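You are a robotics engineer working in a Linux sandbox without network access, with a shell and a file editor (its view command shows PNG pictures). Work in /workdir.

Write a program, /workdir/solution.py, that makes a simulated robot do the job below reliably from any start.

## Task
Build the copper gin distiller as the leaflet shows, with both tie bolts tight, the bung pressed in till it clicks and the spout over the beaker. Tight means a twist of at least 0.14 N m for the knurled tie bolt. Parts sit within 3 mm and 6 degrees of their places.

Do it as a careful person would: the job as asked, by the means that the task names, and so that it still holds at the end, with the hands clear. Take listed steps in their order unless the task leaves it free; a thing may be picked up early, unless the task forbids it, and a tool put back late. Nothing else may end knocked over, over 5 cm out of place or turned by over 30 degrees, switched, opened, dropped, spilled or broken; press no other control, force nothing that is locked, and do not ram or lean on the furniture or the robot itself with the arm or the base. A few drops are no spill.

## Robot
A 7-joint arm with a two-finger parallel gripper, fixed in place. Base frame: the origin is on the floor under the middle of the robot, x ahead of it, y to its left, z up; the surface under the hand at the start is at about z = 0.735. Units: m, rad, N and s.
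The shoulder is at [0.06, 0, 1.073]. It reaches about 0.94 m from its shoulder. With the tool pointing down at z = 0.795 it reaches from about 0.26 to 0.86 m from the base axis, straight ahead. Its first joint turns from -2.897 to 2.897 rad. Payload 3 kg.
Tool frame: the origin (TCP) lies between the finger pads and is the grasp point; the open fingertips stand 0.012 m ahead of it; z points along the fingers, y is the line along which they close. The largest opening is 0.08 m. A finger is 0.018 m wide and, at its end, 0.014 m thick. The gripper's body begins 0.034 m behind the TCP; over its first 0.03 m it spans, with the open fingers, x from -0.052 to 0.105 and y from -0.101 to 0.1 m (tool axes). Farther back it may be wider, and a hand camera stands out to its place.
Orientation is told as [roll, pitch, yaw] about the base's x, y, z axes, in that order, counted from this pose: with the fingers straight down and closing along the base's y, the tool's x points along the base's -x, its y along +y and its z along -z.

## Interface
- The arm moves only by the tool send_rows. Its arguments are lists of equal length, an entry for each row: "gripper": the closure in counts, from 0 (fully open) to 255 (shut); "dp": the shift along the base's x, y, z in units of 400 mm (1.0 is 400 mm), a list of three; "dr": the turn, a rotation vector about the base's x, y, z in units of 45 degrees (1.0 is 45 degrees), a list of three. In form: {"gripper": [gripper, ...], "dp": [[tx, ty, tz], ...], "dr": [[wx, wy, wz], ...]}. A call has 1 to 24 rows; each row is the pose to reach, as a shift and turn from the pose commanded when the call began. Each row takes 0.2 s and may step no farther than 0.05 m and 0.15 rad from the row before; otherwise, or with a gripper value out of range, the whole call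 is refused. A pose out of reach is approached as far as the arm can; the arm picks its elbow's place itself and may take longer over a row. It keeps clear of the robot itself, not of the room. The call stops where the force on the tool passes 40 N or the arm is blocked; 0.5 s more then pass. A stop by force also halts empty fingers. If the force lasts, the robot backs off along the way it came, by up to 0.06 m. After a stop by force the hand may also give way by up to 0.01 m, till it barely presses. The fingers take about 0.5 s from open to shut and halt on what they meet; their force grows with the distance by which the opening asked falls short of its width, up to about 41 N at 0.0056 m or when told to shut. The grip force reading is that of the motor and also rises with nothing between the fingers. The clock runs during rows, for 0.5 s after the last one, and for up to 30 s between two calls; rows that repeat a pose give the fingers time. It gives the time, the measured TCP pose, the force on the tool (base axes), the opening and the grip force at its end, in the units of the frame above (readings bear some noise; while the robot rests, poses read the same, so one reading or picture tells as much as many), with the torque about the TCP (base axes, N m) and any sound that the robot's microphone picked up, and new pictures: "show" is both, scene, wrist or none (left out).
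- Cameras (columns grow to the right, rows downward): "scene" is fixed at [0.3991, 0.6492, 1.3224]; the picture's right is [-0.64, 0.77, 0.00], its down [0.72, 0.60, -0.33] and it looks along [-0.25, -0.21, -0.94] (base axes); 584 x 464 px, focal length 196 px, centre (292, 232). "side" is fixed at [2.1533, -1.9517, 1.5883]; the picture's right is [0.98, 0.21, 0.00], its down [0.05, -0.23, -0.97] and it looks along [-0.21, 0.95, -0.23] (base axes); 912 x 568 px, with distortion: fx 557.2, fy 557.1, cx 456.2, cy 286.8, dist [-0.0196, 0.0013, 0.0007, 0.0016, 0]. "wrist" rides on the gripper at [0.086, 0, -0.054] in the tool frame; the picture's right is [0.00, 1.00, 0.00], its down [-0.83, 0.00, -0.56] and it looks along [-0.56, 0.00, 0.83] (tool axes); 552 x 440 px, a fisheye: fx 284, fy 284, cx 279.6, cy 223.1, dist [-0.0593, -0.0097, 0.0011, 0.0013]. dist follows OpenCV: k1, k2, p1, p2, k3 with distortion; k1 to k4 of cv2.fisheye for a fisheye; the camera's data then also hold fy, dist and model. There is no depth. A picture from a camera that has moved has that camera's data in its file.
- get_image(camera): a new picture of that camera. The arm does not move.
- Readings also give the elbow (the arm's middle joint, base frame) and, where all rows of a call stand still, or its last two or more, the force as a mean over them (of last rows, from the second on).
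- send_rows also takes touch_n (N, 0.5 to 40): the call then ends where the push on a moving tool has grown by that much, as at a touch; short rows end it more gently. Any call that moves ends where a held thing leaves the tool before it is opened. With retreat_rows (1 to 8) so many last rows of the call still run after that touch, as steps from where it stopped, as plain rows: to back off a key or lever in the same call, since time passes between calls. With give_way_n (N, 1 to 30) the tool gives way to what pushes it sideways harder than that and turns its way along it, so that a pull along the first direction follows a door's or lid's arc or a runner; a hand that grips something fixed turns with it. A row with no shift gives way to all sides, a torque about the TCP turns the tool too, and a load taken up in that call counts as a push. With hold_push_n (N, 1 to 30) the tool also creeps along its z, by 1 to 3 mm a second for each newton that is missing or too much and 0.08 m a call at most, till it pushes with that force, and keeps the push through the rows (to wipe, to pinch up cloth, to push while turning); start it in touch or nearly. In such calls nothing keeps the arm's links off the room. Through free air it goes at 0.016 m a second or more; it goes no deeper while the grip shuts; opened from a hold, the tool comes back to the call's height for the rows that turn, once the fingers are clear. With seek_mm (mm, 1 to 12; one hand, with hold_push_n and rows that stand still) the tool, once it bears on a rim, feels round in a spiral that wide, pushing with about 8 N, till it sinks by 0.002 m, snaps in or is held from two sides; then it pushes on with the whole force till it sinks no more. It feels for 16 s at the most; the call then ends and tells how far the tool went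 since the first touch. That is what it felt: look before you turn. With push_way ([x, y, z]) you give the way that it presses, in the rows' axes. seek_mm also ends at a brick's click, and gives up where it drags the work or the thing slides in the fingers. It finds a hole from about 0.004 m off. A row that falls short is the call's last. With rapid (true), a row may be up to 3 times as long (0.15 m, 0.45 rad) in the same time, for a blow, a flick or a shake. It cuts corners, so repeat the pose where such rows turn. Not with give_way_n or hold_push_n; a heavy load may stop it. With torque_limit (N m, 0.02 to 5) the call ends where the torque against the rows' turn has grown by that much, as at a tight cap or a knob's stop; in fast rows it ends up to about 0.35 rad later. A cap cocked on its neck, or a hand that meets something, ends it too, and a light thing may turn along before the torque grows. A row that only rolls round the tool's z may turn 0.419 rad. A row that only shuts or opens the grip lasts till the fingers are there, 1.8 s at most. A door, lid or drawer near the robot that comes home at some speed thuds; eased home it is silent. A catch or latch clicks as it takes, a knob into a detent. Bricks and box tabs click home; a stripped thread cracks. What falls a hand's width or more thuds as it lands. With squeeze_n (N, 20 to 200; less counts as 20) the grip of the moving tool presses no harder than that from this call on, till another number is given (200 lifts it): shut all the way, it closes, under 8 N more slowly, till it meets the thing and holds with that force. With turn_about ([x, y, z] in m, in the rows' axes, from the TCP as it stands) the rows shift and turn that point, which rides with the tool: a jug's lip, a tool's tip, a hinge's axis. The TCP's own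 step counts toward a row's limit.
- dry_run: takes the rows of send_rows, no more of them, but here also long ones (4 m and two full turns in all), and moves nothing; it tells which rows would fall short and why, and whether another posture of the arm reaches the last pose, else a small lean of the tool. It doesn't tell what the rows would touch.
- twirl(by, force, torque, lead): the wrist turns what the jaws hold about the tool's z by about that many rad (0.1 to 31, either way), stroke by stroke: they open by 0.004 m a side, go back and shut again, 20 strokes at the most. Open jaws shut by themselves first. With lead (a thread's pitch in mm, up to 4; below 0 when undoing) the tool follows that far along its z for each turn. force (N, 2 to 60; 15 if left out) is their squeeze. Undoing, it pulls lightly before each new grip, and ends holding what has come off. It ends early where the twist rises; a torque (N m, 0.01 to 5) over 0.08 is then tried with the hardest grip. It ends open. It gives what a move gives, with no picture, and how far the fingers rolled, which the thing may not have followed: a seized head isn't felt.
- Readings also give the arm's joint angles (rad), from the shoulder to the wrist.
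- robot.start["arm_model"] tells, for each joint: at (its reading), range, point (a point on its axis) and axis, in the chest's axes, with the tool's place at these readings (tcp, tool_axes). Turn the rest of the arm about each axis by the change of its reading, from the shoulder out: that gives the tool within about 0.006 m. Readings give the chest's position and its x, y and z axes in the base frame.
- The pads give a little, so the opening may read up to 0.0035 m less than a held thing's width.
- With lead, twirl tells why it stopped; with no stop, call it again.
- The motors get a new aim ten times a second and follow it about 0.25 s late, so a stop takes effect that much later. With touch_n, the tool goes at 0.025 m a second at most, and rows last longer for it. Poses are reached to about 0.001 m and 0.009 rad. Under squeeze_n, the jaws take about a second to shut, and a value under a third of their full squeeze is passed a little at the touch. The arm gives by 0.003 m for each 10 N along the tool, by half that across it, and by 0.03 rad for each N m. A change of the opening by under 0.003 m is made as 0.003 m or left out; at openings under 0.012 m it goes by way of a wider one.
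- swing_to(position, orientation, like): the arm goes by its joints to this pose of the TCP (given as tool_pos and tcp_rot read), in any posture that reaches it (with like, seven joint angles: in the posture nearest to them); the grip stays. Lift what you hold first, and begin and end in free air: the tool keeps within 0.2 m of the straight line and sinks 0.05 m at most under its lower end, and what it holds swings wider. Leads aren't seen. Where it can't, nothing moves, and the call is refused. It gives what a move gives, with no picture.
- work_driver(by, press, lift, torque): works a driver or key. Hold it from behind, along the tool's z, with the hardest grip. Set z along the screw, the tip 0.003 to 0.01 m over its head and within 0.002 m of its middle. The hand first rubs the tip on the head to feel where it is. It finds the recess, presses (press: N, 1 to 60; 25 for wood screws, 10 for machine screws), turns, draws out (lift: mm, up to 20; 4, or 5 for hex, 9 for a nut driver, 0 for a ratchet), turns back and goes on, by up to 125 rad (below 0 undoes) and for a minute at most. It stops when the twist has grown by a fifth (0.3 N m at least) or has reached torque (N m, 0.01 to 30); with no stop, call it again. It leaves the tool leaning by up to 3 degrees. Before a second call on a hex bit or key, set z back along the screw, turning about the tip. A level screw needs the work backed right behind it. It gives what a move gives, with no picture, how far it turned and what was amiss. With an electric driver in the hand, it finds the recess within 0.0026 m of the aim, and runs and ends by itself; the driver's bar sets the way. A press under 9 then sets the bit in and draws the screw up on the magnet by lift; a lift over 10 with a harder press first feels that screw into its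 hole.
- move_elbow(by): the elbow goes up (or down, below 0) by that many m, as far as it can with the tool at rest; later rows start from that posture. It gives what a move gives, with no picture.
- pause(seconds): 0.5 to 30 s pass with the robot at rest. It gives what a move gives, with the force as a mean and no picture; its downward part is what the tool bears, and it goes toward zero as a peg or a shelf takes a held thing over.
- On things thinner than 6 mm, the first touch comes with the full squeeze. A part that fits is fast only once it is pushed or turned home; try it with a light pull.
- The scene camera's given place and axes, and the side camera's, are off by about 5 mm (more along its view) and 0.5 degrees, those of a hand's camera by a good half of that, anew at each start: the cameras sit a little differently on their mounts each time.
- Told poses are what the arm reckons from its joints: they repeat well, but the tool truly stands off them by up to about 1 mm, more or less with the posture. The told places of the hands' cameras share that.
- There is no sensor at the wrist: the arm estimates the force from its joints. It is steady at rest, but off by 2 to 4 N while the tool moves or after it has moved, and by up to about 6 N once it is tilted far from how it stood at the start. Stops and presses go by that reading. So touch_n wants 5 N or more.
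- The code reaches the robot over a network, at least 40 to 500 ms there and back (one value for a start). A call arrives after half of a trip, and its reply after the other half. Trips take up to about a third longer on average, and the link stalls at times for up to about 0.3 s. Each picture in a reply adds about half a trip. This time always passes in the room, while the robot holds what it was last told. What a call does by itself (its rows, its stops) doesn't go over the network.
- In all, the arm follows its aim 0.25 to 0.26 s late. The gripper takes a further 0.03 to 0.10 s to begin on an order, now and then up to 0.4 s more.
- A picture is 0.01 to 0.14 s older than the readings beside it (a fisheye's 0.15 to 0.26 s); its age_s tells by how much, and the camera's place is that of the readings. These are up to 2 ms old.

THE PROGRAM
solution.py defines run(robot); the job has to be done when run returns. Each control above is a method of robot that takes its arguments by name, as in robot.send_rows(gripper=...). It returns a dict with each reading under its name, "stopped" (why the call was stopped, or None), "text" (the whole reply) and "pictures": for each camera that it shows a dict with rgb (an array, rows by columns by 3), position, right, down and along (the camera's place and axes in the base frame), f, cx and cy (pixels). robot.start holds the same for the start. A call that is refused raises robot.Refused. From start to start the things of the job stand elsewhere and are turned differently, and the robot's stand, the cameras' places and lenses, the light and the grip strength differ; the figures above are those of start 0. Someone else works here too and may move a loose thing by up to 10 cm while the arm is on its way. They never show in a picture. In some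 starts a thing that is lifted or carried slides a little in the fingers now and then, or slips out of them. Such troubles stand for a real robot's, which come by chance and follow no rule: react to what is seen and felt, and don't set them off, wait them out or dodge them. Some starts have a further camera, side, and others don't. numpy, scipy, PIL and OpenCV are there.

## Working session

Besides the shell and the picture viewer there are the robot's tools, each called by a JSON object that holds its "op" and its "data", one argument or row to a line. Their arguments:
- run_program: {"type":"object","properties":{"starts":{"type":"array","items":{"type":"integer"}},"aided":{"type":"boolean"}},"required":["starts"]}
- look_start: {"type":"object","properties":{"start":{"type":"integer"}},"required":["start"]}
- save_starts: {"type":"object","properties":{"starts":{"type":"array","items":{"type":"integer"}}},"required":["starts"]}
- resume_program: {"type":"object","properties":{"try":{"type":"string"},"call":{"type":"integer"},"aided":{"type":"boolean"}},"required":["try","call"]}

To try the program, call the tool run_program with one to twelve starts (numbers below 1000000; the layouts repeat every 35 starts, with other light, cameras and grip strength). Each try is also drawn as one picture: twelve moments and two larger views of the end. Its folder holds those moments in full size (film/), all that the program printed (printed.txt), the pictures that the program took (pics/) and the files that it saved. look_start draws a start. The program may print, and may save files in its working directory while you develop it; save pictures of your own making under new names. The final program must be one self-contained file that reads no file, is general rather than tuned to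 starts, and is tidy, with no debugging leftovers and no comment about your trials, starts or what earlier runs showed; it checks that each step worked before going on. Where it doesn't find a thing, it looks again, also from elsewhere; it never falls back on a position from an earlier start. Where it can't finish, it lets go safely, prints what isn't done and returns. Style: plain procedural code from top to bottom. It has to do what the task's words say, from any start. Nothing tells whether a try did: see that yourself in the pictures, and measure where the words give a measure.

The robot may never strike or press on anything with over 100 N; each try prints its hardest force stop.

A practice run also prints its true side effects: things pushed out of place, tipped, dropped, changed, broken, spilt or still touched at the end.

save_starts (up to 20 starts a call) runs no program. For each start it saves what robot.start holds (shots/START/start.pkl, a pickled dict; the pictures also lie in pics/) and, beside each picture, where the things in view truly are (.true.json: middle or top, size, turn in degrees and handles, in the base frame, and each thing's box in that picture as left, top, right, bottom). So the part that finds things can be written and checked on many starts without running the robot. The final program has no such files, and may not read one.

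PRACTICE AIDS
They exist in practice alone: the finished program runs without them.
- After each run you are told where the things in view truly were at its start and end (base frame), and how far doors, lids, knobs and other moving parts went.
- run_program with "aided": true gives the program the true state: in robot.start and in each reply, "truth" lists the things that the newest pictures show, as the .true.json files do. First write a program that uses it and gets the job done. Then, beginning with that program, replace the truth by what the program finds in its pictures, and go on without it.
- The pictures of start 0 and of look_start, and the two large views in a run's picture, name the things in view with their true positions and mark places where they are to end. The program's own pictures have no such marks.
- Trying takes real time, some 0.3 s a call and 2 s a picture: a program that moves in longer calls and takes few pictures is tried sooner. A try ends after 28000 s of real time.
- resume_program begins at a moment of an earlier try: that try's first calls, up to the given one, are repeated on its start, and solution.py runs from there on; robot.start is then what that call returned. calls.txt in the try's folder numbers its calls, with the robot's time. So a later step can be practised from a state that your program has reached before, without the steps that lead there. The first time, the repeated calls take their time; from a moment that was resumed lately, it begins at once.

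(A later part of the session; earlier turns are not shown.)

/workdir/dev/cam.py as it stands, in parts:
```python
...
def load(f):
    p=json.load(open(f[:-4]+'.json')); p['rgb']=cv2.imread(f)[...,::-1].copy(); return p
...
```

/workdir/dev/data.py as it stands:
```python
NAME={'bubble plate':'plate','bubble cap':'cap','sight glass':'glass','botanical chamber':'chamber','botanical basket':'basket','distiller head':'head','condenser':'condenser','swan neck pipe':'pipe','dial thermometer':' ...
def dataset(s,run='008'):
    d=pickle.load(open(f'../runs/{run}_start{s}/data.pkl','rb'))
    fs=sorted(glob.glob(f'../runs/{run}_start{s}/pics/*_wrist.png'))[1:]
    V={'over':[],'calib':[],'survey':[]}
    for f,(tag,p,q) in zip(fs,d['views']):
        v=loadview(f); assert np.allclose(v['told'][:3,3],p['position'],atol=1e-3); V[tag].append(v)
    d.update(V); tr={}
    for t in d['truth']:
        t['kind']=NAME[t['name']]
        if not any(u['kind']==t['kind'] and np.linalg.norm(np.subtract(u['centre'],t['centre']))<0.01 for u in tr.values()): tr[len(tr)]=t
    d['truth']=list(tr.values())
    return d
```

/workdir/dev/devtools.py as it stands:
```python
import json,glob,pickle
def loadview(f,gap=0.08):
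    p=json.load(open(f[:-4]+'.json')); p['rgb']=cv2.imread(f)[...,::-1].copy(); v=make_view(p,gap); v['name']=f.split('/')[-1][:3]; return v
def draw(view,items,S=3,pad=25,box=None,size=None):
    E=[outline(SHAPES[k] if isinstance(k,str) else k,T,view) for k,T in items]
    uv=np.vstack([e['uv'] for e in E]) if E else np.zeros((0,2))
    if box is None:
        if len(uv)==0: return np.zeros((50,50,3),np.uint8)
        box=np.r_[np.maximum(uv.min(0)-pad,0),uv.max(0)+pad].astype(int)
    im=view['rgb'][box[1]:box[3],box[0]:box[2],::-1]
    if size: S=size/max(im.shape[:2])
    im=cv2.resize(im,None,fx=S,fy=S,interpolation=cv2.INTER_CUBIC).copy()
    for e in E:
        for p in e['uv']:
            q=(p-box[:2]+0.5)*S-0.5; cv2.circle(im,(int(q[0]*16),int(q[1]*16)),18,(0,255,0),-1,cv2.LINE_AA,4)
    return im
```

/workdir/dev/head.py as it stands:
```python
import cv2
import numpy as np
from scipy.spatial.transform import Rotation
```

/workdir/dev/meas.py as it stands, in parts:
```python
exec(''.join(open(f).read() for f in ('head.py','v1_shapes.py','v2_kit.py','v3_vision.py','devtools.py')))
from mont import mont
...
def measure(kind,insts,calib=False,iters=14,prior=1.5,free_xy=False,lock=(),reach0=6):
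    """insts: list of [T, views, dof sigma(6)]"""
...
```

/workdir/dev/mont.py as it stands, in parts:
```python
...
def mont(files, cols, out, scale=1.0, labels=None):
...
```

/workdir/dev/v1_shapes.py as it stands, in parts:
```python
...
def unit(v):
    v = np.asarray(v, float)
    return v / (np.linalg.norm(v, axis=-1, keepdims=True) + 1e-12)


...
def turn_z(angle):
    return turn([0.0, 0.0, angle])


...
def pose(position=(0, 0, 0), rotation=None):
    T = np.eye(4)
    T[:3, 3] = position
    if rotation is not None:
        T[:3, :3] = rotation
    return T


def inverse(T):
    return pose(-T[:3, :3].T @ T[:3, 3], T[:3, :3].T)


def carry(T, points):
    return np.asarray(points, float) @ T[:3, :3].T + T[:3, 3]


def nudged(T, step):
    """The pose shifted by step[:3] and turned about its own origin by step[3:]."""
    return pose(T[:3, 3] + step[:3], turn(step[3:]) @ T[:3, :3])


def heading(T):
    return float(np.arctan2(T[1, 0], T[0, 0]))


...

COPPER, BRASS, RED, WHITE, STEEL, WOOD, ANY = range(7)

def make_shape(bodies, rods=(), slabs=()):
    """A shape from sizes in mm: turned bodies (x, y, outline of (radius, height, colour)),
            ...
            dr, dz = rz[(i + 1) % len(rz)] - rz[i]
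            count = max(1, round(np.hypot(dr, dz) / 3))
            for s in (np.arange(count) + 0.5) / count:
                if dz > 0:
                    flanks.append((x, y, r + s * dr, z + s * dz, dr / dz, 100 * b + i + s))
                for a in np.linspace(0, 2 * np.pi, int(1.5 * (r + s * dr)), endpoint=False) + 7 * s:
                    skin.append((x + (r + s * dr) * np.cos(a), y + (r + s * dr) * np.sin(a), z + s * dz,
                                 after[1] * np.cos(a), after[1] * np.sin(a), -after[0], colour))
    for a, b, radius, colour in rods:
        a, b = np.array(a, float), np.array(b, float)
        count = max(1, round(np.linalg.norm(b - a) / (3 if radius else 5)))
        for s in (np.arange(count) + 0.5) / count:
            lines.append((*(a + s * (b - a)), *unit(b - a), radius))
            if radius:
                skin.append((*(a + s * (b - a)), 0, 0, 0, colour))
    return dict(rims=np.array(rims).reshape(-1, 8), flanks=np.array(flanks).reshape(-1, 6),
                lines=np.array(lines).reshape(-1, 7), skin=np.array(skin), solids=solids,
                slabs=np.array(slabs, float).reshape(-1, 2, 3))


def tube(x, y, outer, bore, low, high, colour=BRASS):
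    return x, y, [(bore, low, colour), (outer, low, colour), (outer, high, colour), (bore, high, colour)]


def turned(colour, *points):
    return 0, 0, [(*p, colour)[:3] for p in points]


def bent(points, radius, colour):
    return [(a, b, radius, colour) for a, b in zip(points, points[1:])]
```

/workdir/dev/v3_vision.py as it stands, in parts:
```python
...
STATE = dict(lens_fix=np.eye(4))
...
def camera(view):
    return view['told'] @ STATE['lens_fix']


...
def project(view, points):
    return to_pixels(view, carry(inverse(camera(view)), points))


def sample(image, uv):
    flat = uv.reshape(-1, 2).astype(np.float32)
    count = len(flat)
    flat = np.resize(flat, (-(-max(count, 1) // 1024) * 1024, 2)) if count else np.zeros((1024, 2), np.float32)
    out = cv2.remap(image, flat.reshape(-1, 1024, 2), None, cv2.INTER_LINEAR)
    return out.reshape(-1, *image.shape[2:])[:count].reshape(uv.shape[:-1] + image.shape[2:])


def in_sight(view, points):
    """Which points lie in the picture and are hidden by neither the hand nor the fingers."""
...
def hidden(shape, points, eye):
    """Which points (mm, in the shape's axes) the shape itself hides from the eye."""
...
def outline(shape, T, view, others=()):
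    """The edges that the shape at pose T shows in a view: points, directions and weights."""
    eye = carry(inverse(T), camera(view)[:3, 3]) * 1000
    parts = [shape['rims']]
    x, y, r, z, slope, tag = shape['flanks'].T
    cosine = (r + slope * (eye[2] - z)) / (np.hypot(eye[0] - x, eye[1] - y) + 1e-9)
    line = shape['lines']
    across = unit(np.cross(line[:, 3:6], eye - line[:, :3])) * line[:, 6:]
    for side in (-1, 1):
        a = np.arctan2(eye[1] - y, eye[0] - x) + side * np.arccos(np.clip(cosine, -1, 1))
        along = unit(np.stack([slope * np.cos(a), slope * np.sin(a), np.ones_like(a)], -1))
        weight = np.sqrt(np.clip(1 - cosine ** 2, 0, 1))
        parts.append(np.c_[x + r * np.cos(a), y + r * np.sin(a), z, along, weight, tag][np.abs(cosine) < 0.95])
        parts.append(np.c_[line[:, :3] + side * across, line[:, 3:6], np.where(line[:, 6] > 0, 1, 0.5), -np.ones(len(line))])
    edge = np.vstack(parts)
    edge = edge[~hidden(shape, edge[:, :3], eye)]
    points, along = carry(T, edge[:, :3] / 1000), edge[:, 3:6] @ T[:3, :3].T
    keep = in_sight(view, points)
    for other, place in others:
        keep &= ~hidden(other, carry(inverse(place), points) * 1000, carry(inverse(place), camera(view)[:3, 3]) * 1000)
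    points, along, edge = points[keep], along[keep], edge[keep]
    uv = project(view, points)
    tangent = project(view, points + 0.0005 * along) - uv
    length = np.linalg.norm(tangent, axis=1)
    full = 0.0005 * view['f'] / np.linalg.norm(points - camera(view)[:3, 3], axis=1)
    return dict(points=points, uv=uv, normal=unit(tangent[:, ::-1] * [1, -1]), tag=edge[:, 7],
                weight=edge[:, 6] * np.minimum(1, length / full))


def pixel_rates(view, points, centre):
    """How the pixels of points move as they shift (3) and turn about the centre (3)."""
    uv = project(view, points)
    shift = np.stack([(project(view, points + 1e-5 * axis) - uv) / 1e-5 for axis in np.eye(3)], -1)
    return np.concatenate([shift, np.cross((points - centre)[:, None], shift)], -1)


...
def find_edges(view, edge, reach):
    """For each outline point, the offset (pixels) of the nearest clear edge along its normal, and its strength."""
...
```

View /workdir/dev/m1.png

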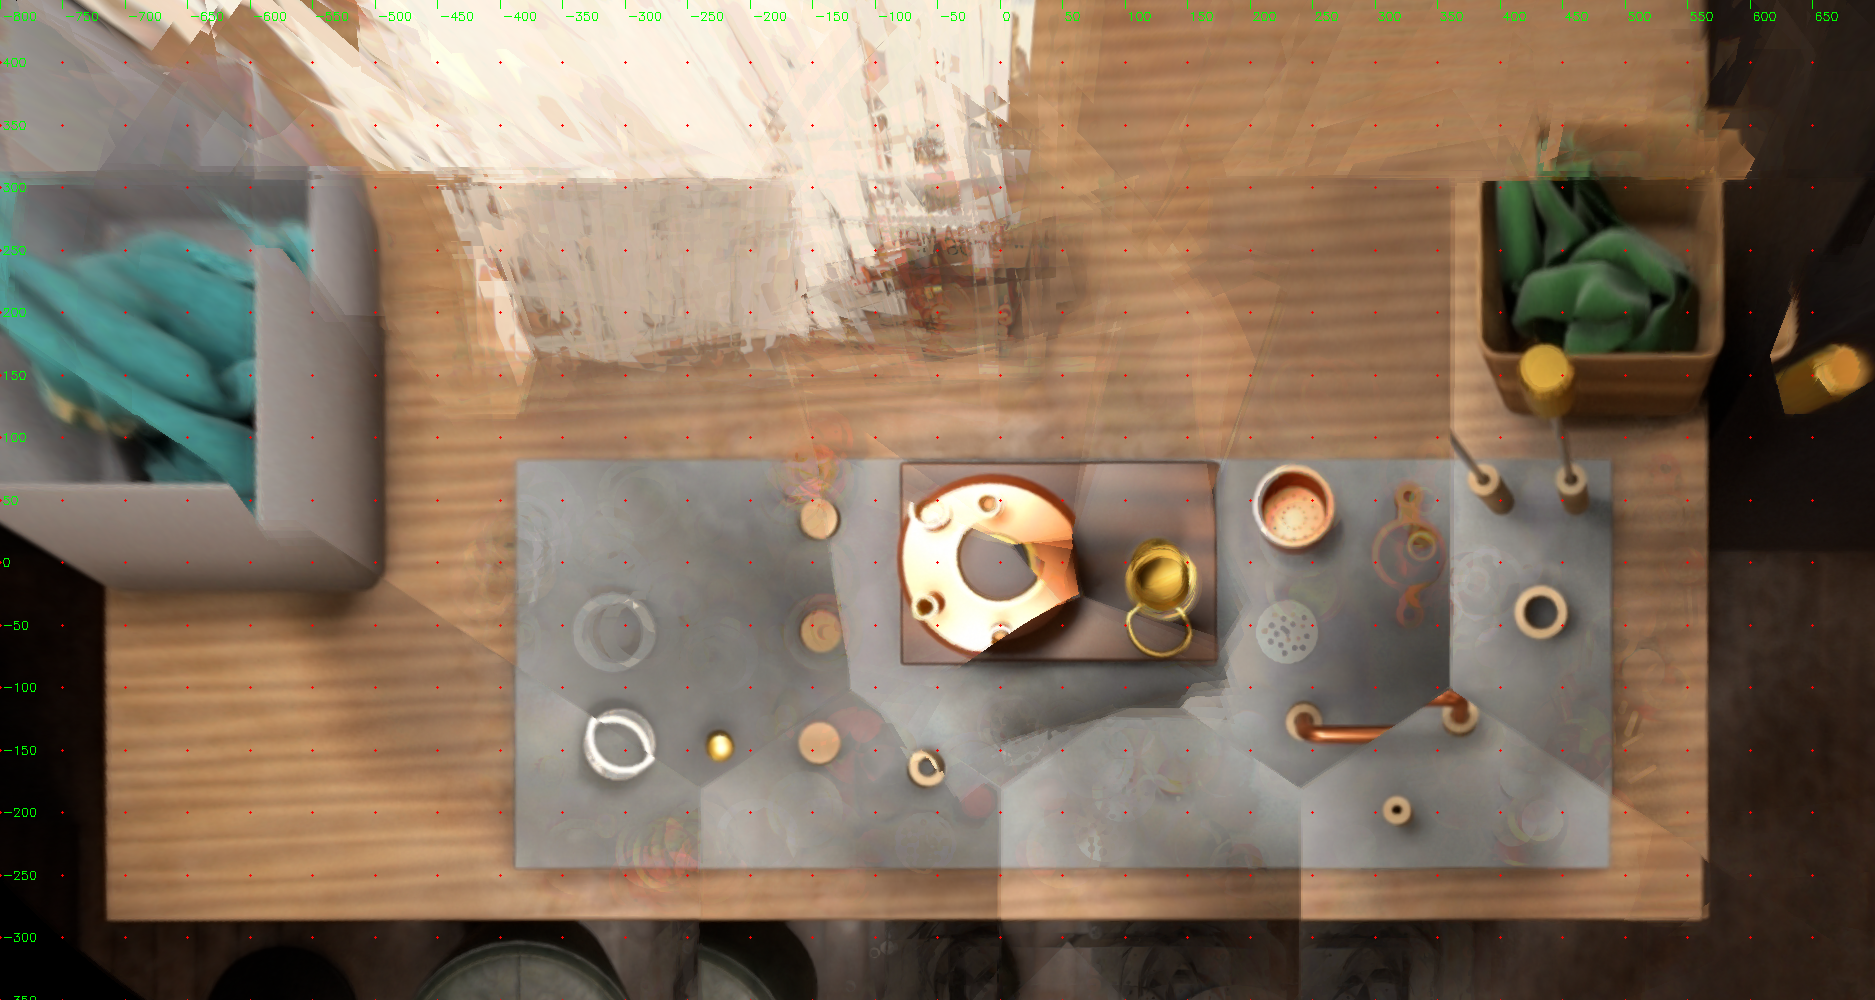

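```bash
cd /workdir/dev
cat > v2_kit.py <<'E'
SPAN = 125.0
EAR = 46.0
WELL, PORT, RING = (-39.8, -26.9), (-39.8, 26.9), (SPAN, -52.0)

BODIES = dict(
    base=[turned(COPPER, (0, 12), (60.5, 12), (65.4, 20.5), (65, 66.3), (58.1, 76.8), (0, 77.5)),
          tube(0, 0, 29, 24.4, 77.5, 88), tube(0, EAR, 8, 3.9, 77.5, 89.5), tube(0, -EAR, 8, 3.9, 77.5, 89.5),
          tube(*WELL, 7, 4, 77.5, 102), tube(*PORT, 11.5, 7.3, 77.5, 91.5), tube(*RING, 25.2, 22.4, 12, 18),
          (SPAN, 0, [(r, z, BRASS) for r, z in ((0, 12), (19.8, 12), (19.8, 13.6), (8.5, 20), (8.5, 80), (16.2, 86),
                                                (17, 110.5), (12.6, 110.2), (12.6, 89.2), (0, 89.2))])],
    plate=[turned(COPPER, (0, 0), (22.5, 0), (22.5, 4), (29, 4), (29, 9), (23, 9), (21.6, 13.3), (5.9, 13.3), (4.7, 23.6), (0, 23.6))],
    cap=[turned(BRASS, (6.5, 0), (11, 0), (11, 11.5), (9.5, 14), (0, 15.5), (0, 11), (6.5, 11))],
    glass=[turned(WHITE, (23.8, 0), (27.5, 0), (27.5, 2, CLEAR), (27.5, 26), (27.5, 28), (23.8, 28, CLEAR))],
    chamber=[turned(COPPER, (0, 0), (22.5, 0), (22.5, 4), (29, 4), (29, 40), (24.5, 40), (24.5, 8), (0, 8))],
    basket=[turned(STEEL, (0, 0), (22, 0), (22, 26), (19.8, 26), (19.8, 20, ANY), (0, 20, ANY))],
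    head=[turned(COPPER, (0, 0), (22.5, 0), (22.5, 4), (29, 4), (29, 10), (23.5, 10), (22.5, 17), (18, 25), (10.3, 31, BRASS),
                 (10.3, 44, BRASS), (6.7, 44, BRASS), (6.7, 31), (0, 31)),
          tube(0, EAR, 10.5, 4, 4, 10, COPPER), tube(0, -EAR, 10.5, 4, 4, 10, COPPER)],
    condenser=[turned(COPPER, (0, 0, BRASS), (12, 0, BRASS), (12, 24), (19, 30), (19, 54, BRASS), (19, 59), (19, 135, BRASS), (19, 140),
                      (19, 150), (10, 161, BRASS), (10, 174, BRASS), (7, 174, BRASS), (7, 160), (0, 160))],
    thermometer=[turned(STEEL, (0, 0), (2.8, 0), (2.8, 25), (15, 27), (15, 36, WHITE), (0, 36))],
    beaker=[turned(CLEAR, (0, 0), (21, 0), (21, 55), (19, 55), (19, 3), (0, 3))],
    bung=[turned(RED, (0, 0), (5, 0), (6.4, 3), (6.4, 12), (11.4, 12), (11.4, 24), (10, 25.5), (0, 25.5))],
    bolt=[turned(STEEL, (0, 0), (2.5, 0), (2.5, 152, BRASS), (11, 152, BRASS), (11, 167.5, BRASS), (0, 167.5))],
    pipe=[])
RODS = dict(
    base=bent([(-75, -80, 12), (175, -80, 12), (175, 80, 12), (-75, 80, 12), (-75, -80, 12)], 0, ANY),
    condenser=bent([(0, -19, 38), (0, -45, 28), (0, -50, 12)], 3.5, COPPER)
    + [((0, 19, z), (0, 37, z), 3.5, BRASS) for z in (68, 128)],
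    pipe=bent([(-63, 0, 0), (-63, 0, 34), (-61, 0, 43), (-54, 0, 50), (-45, 0, 52), (45, 0, 52), (54, 0, 50), (61, 0, 43), (63, 0, 34), (63, 0, 0)], 5.75, COPPER))
SHAPES = {kind: make_shape(bodies, RODS.get(kind, ())) for kind, bodies in BODIES.items()}
SHAPES['beaker']['solids'] = []
SHAPES['glass']['solids'] = []
E
sed -i 's/COPPER, BRASS, RED, WHITE, STEEL, WOOD, ANY = range(7)/COPPER, BRASS, RED, WHITE, STEEL, WOOD, ANY, CLEAR = range(8)/' v1_shapes.py
cat > tmp.py <<'E'
exec(open('meas.py').read()); exec(open('data.py').read())
cal=pickle.load(open('cal.pkl','rb'))
def truepose(t):
    T=pose([*t['centre'][:2],t['foot_top_z'][0]],turn_z(np.radians(t['yaw'])))
    if t['kind']=='condenser': T=T@pose([0,0.008,0])
    return T
ims=[]
for s in (0,2,4,5,7,8,10):
    d=dataset(s); STATE['lens_fix'],B=cal[s]; E=B@inverse(d['B'])
    for t in d['truth']:
        if t['kind']=='condenser':
            T=E@truepose(t); ax=T[:3,0]
            vs=[v for v in d['survey']+d['calib']+d['over'] if in_sight(v,carry(T,[[0,0,.17],[0,-.05,.01]])).all()]
            vs.sort(key=lambda v:-abs(unit(camera(v)[:3,3]-T[:3,3])@ax)/np.linalg.norm(camera(v)[:3,3]-T[:3,3]))
            for v in vs[:1]: ims.append(draw(v,[('condenser',T)],size=440,pad=8))
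        if t['kind']=='pipe' and s in (0,2,4):
            T=E@truepose(t); ax=T[:3,1]
            vs=[v for v in d['survey']+d['calib']+d['over'] if in_sight(v,carry(T,[[0.07,0,.05],[-0.07,0,.01]])).all()]
            vs.sort(key=lambda v:-abs(unit(camera(v)[:3,3]-T[:3,3])@ax)/np.linalg.norm(camera(v)[:3,3]-T[:3,3]))
            for v in vs[:1]: ims.append(draw(v,[('pipe',T)],size=440,pad=8))
for n in ('147','149','134'):
    im=cv2.imread(f'../runs/006_start12/pics/{n}_scene.png'); ims.append(im[12:452,72:512])
mont(ims,4,'m1.png')
E
time python tmp.py
```

```text
real	0m2.391s
user	0m2.124s
sys	0m0.169s
```

View /workdir/dev/m1.png

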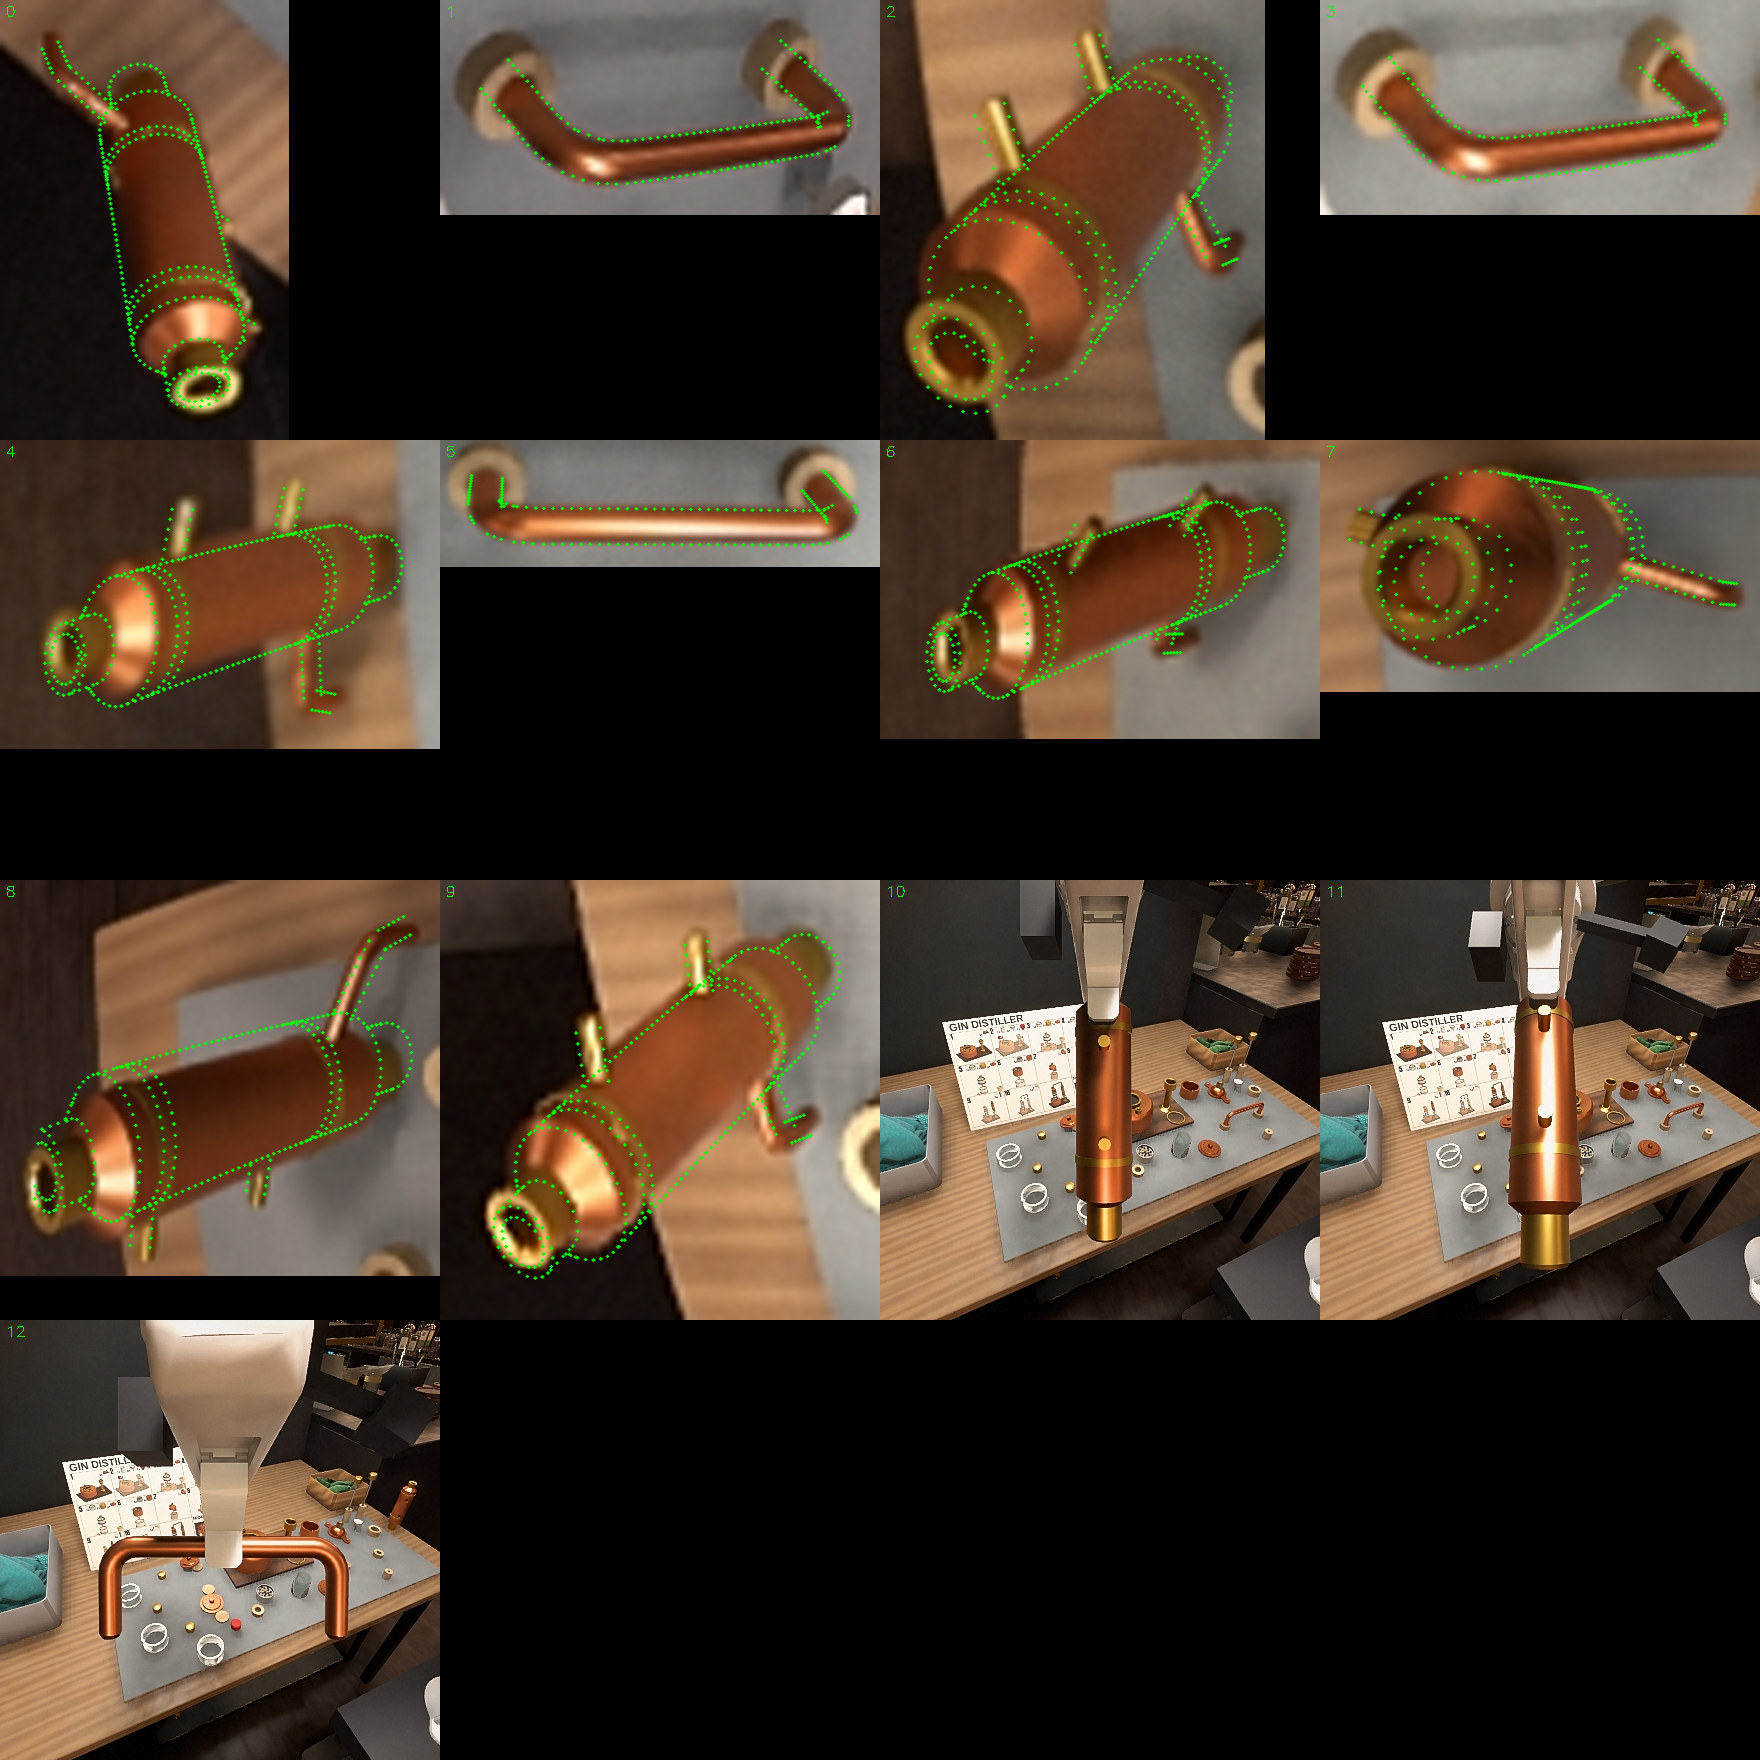

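```bash
cd /workdir/dev; cat >> data.py <<'E'
def truepose(t):
    T=pose([*t['centre'][:2],t['foot_top_z'][0]],turn_z(np.radians(t['yaw'])))
    if t['kind']=='condenser': T=T@pose([0,0.0105,0])
    return T
E
python - <<'E'
s=open('v1_shapes.py').read()
s=s.replace("for a, b, radius, colour in rods:","for k, (a, b, radius, colour) in enumerate(rods):").replace("*unit(b - a), radius))","*unit(b - a), radius, -1 - k - s))").replace("np.array(lines).reshape(-1, 7)","np.array(lines).reshape(-1, 8)")
open('v1_shapes.py','w').write(s)
s=open('v3_vision.py').read()
s=s.replace("* line[:, 6:]","* line[:, 6:7]").replace("-np.ones(len(line))","line[:, 7]")
open('v3_vision.py','w').write(s)
E
cat > m_rods.py <<'E'
exec(open('meas.py').read()); exec(open('data.py').read())
np.set_printoptions(suppress=True,linewidth=160)
cal=pickle.load(open('cal.pkl','rb'))
I={'condenser':[],'pipe':[]}
for s in range(11):
    d=dataset(s); STATE['lens_fix'],B=cal[s]; E=B@inverse(d['B'])
    for t in d['truth']:
        if t['kind'] in I:
            T=E@truepose(t)
            vs=[dict(v,told=v['told']@cal[s][0]) for v in d['survey']+d['calib']+d['over'] if in_sight(v,carry(T,[[0,0,.04]])).all() and np.linalg.norm(camera(v)[:3,3]-T[:3,3])<0.48]
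            I[t['kind']].append([T,vs,t])
STATE['lens_fix']=np.eye(4)
def fitrods(kind,P,R,segs):
    P=np.array(P,float); R=np.array(R,float); P0=P.copy()
    for it in range(14):
        shape=make_shape(BODIES[kind],[(P[a],P[b],R[r],c) for a,b,r,c in segs]); reach=max(2,5-it*0.4); n=P.size+len(R)
        H=np.eye(n)/3**2; g=np.zeros(n); g[:P.size]=(P0-P).ravel()/9
        for inst in I[kind]:
            T=inst[0]; A=[];y=[];W=[]
            for v in inst[1]:
                e=outline(shape,T,v)
                if len(e['uv'])<5: continue
                off,st=find_edges(v,e,reach); J=np.einsum('ni,nij->nj',e['normal'],pixel_rates(v,e['points'],T[:3,3]))
                a=np.zeros((len(J),n+6)); a[:,n:]=J; Jl=J[:,:3]@T[:3,:3]/1000; loc=carry(inverse(T),e['points'])*1000
                for m in np.where(e['tag']<0)[0]:
                    t=-e['tag'][m]-1; i,j,r,c=segs[int(t)]; f=t%1
                    a[m,3*i:3*i+3]+=(1-f)*Jl[m]; a[m,3*j:3*j+3]+=f*Jl[m]; a[m,P.size+r]=Jl[m]@unit(loc[m]-P[i]*(1-f)-P[j]*f)
                A.append(a);y.append(off);W.append(st*e['weight']/(1+(off/(0.3*reach))**2)**2)
            A=np.vstack(A);y=np.concatenate(y);W=np.concatenate(W)
            h=(A.T*W)@A; b=(A.T*W)@y; hp=h[n:,n:]+np.diag(1/np.array([.003,.003,1e-5,1e-5,1e-5,.003])**2)
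            inst[0]=nudged(T,np.linalg.solve(hp,b[n:])); H+=h[:n,:n]; g+=b[:n]
        fixed=np.arange(len(P))*3+(0 if kind=='condenser' else 1); H[fixed,fixed]+=1e6
        dd=np.linalg.solve(H,g); P+=dd[:P.size].reshape(-1,3); R+=dd[P.size:]
    print(kind,P.round(1).tolist(),R.round(2))
    for T,vs,t in I[kind]: print((1000*carry(inverse(T),t['centre'])).round(1),round((np.degrees(heading(T))-t['yaw']+180)%360-180,1),end='; ')
    print(); return shape
sc=fitrods('condenser',[(0,-19,48),(0,-32,41),(0,-46,33),(0,-51,26),(0,-52,10),(0,19,68),(0,35,68),(0,19,128),(0,35,128)],[3.5,3.5],[(0,1,0,0),(1,2,0,0),(2,3,0,0),(3,4,0,0),(5,6,1,1),(7,8,1,1)])
sp=fitrods('pipe',[(-63,0,18),(-63,0,34),(-61,0,43),(-54,0,50),(-45,0,52),(45,0,52),(54,0,50),(61,0,43),(63,0,34),(63,0,18)],[5.75],[(i,i+1,0,0) for i in range(9)])
ims=[]
for T,vs,t in I['condenser'][:8]:
    vs.sort(key=lambda v:-abs(unit(camera(v)[:3,3]-T[:3,3])@T[:3,0])/np.linalg.norm(camera(v)[:3,3]-T[:3,3])); ims.append(draw(vs[0],[(sc,T)],size=400,pad=8))
mont(ims,4,'m1.png')
measure('condenser',[[T,vs,[.003,.003,1e-5,1e-6,1e-6,1e-3]] for T,vs,t in I['condenser']],prior=2,reach0=3,iters=8)
E
time python m_rods.py | grep -v pose
```

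```text
condenser [[-0.0, -17.6, 41.8], [-0.0, -31.5, 38.8], [-0.0, -47.3, 35.8], [-0.0, -53.1, 27.2], [-0.0, -53.7, 10.1], [-0.0, 19.0, 66.9], [0.0, 35.0, 66.8], [-0.0, 19.0, 125.5], [-0.0, 35.0, 125.6]] [2.17 1.86]
[  0.1 -11.2  88.4] -0.1; [ -0.3 -12.5  86.6] -0.5; [  1.1 -11.4  87.4] -0.0; [ -0.2 -11.6  87.3] -0.1; [  0.6 -11.6  87.2] 0.2; [  0.2 -12.4  86.7] -0.3; [  0.6 -10.9  87.8] 0.3; [  0.1 -11.5  86.7] -0.2; [  0.1 -12.4  87.7] 0.1; [ -1.  -10.9  87.4] 0.2; [  0.1 -12.1  87.5] 0.1; 
pipe [[-62.9, -0.0, 18.0], [-62.2, -0.0, 34.7], [-60.3, -0.0, 42.8], [-53.4, 0.0, 49.8], [-45.4, 0.0, 50.3], [45.2, 0.0, 50.2], [54.2, -0.0, 49.1], [59.7, -0.0, 43.9], [62.4, 0.0, 34.3], [62.2, 0.0, 18.0]] [5.93]
[-0.2  0.8 30.4] -0.1; [-0.6 -0.3 28.6] -0.2; [-0.4  0.1 29.4] -0.0; [-0.5  0.2 29.3] -0.2; [-0.  -0.3 29.2] -0.0; [ 0.2  1.  28.7] -0.0; [-0.4  1.1 29.8] -0.1; [-0.1  0.3 28.7] 0.1; [ 0.2 -0.2 29.7] -0.2; [ 0.3 -0.6 29.4] -0.1; [ 0.5 -0.3 29.5] -0.1; 
condenser rms 0.338
   -0.0 0.0 [(11.6, 1.1, 330), (12.8, 24.0, 0), (18.6, 27.4, 644), (19.2, 55.8, 696), (18.6, 56.6, 584), (18.9, 134.3, 537), (18.6, 140.1, 516), (18.9, 150.9, 944), (10.2, 159.3, 269), (10.5, 173.3, 477), (7.2, 173.9, 380), (6.7, 159.3, 152)]
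real	0m9.302s
user	0m14.889s
sys	0m0.415s
```

```bash
cd /workdir/dev; cat > m_col.py <<'E'
exec(open('meas.py').read()); exec(open('data.py').read())
cal=pickle.load(open('cal.pkl','rb'))
C={}
def add(k,c): C.setdefault(k,[]).append(c)
rng=np.random.default_rng(0)
for s in range(11):
    d=dataset(s); STATE['lens_fix'],B=cal[s]; E=B@inverse(d['B']); g=[]
    for v in d['survey']:
        X=carry(B,np.c_[rng.uniform(-.38,.48,400),rng.uniform(-.24,-.09,400),np.zeros(400)]); X=X[in_sight(v,X)]; g.append(sample(v['rgb'],project(v,X)))
    print(s,[np.median(x,0).astype(int).tolist() for x in g[::2]]); wb=np.median(np.vstack(g),0); wb=wb.mean()/wb
    for v in d['survey']+d['calib']:
        im=v['rgb'].astype(np.float32)*wb.astype(np.float32); eye=camera(v)[:3,3]
        def put(k,X):
            X=X[in_sight(v,X)&(np.linalg.norm(X-eye,axis=1)<0.45)]
            if len(X): add(k,sample(im,project(v,X)))
        put('mat',carry(B,np.c_[rng.uniform(-.38,.48,100),rng.uniform(-.24,-.09,100),np.zeros(100)]))
        put('table',carry(B,np.c_[rng.uniform(-.48,.55,100),rng.uniform(-.28,-.25,100),np.zeros(100)-.009])); put('table',carry(B,np.c_[rng.uniform(.05,.38,100),rng.uniform(.15,.25,100),np.zeros(100)-.009]))
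        put('rest',carry(B,np.c_[rng.uniform(-.15,-.14,10),rng.uniform(-.15,-.14,10),np.zeros(10)+.007]))
        for t in d['truth']:
            if t['tilt']>1 or t['kind'] in('pipe',): continue
            T=E@truepose(t); sk=SHAPES[t['kind']]['skin']; sk=sk[rng.permutation(len(sk))[:150]]; el=carry(inverse(T),eye)*1000
            sk=sk[(np.sum(unit(el-sk[:,:3])*sk[:,3:6],1)>0.4)]; sk=sk[~hidden(SHAPES[t['kind']],sk[:,:3],el)]
            for c in set(sk[:,6]): put(t['kind']+str(int(c)),carry(T,sk[sk[:,6]==c,:3]/1000))
ims=[];lab=[]
for k in sorted(C):
    c=np.vstack(C[k]); c=c[rng.permutation(len(c))[:3000]]; C[k]=c
    hsv=cv2.cvtColor(c[None].astype(np.float32),cv2.COLOR_RGB2HSV)[0]; h=(hsv[:,0]+30)%360
    im=np.full((220,440,3),60,np.uint8)
    for x in range(0,110,10): im[:,x*2]=90
    for y in range(0,11,2): im[210-y*20]=90
    for hh,ss,vv,cc in zip(h,hsv[:,1],hsv[:,2],c):
        if hh<110: cv2.circle(im,(int(hh*2),int(210-ss*200)),1,np.clip(cc[::-1]*1.2,0,255).tolist(),-1)
        cv2.circle(im,(225+int(vv*0.8),int(210-ss*200)),1,np.clip(cc[::-1]*1.2,0,255).tolist(),-1)
    ims.append(im);lab.append(k)
mont(ims,4,'m2.png',labels=lab); pickle.dump(C,open('col.pkl','wb'))
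E
time python m_col.py
```

```text
0 [[177, 172, 168], [171, 165, 164], [181, 175, 174], [175, 167, 163]]
1 [[166, 160, 155], [147, 140, 135], [164, 160, 155], [165, 159, 153]]
2 [[159, 152, 142], [153, 146, 139], [171, 167, 158], [177, 161, 150]]
3 [[129, 120, 110], [135, 125, 114], [135, 127, 117], [153, 145, 134]]
4 [[147, 145, 137], [142, 140, 134], [161, 158, 151], [169, 165, 159]]
5 [[173, 162, 148], [171, 160, 146], [156, 147, 135], [165, 154, 140]]
6 [[166, 162, 156], [183, 178, 175], [181, 176, 172], [182, 178, 176]]
7 [[137, 129, 120], [148, 141, 134], [156, 151, 144], [159, 149, 140]]
8 [[113, 104, 97], [141, 130, 121], [139, 128, 121], [150, 135, 123]]
9 [[155, 156, 151], [172, 171, 163], [167, 168, 164], [172, 169, 163]]
10 [[183, 170, 159], [171, 162, 152], [179, 171, 159], [177, 169, 159]]
real	0m3.899s
user	0m4.005s
sys	0m0.073s
```

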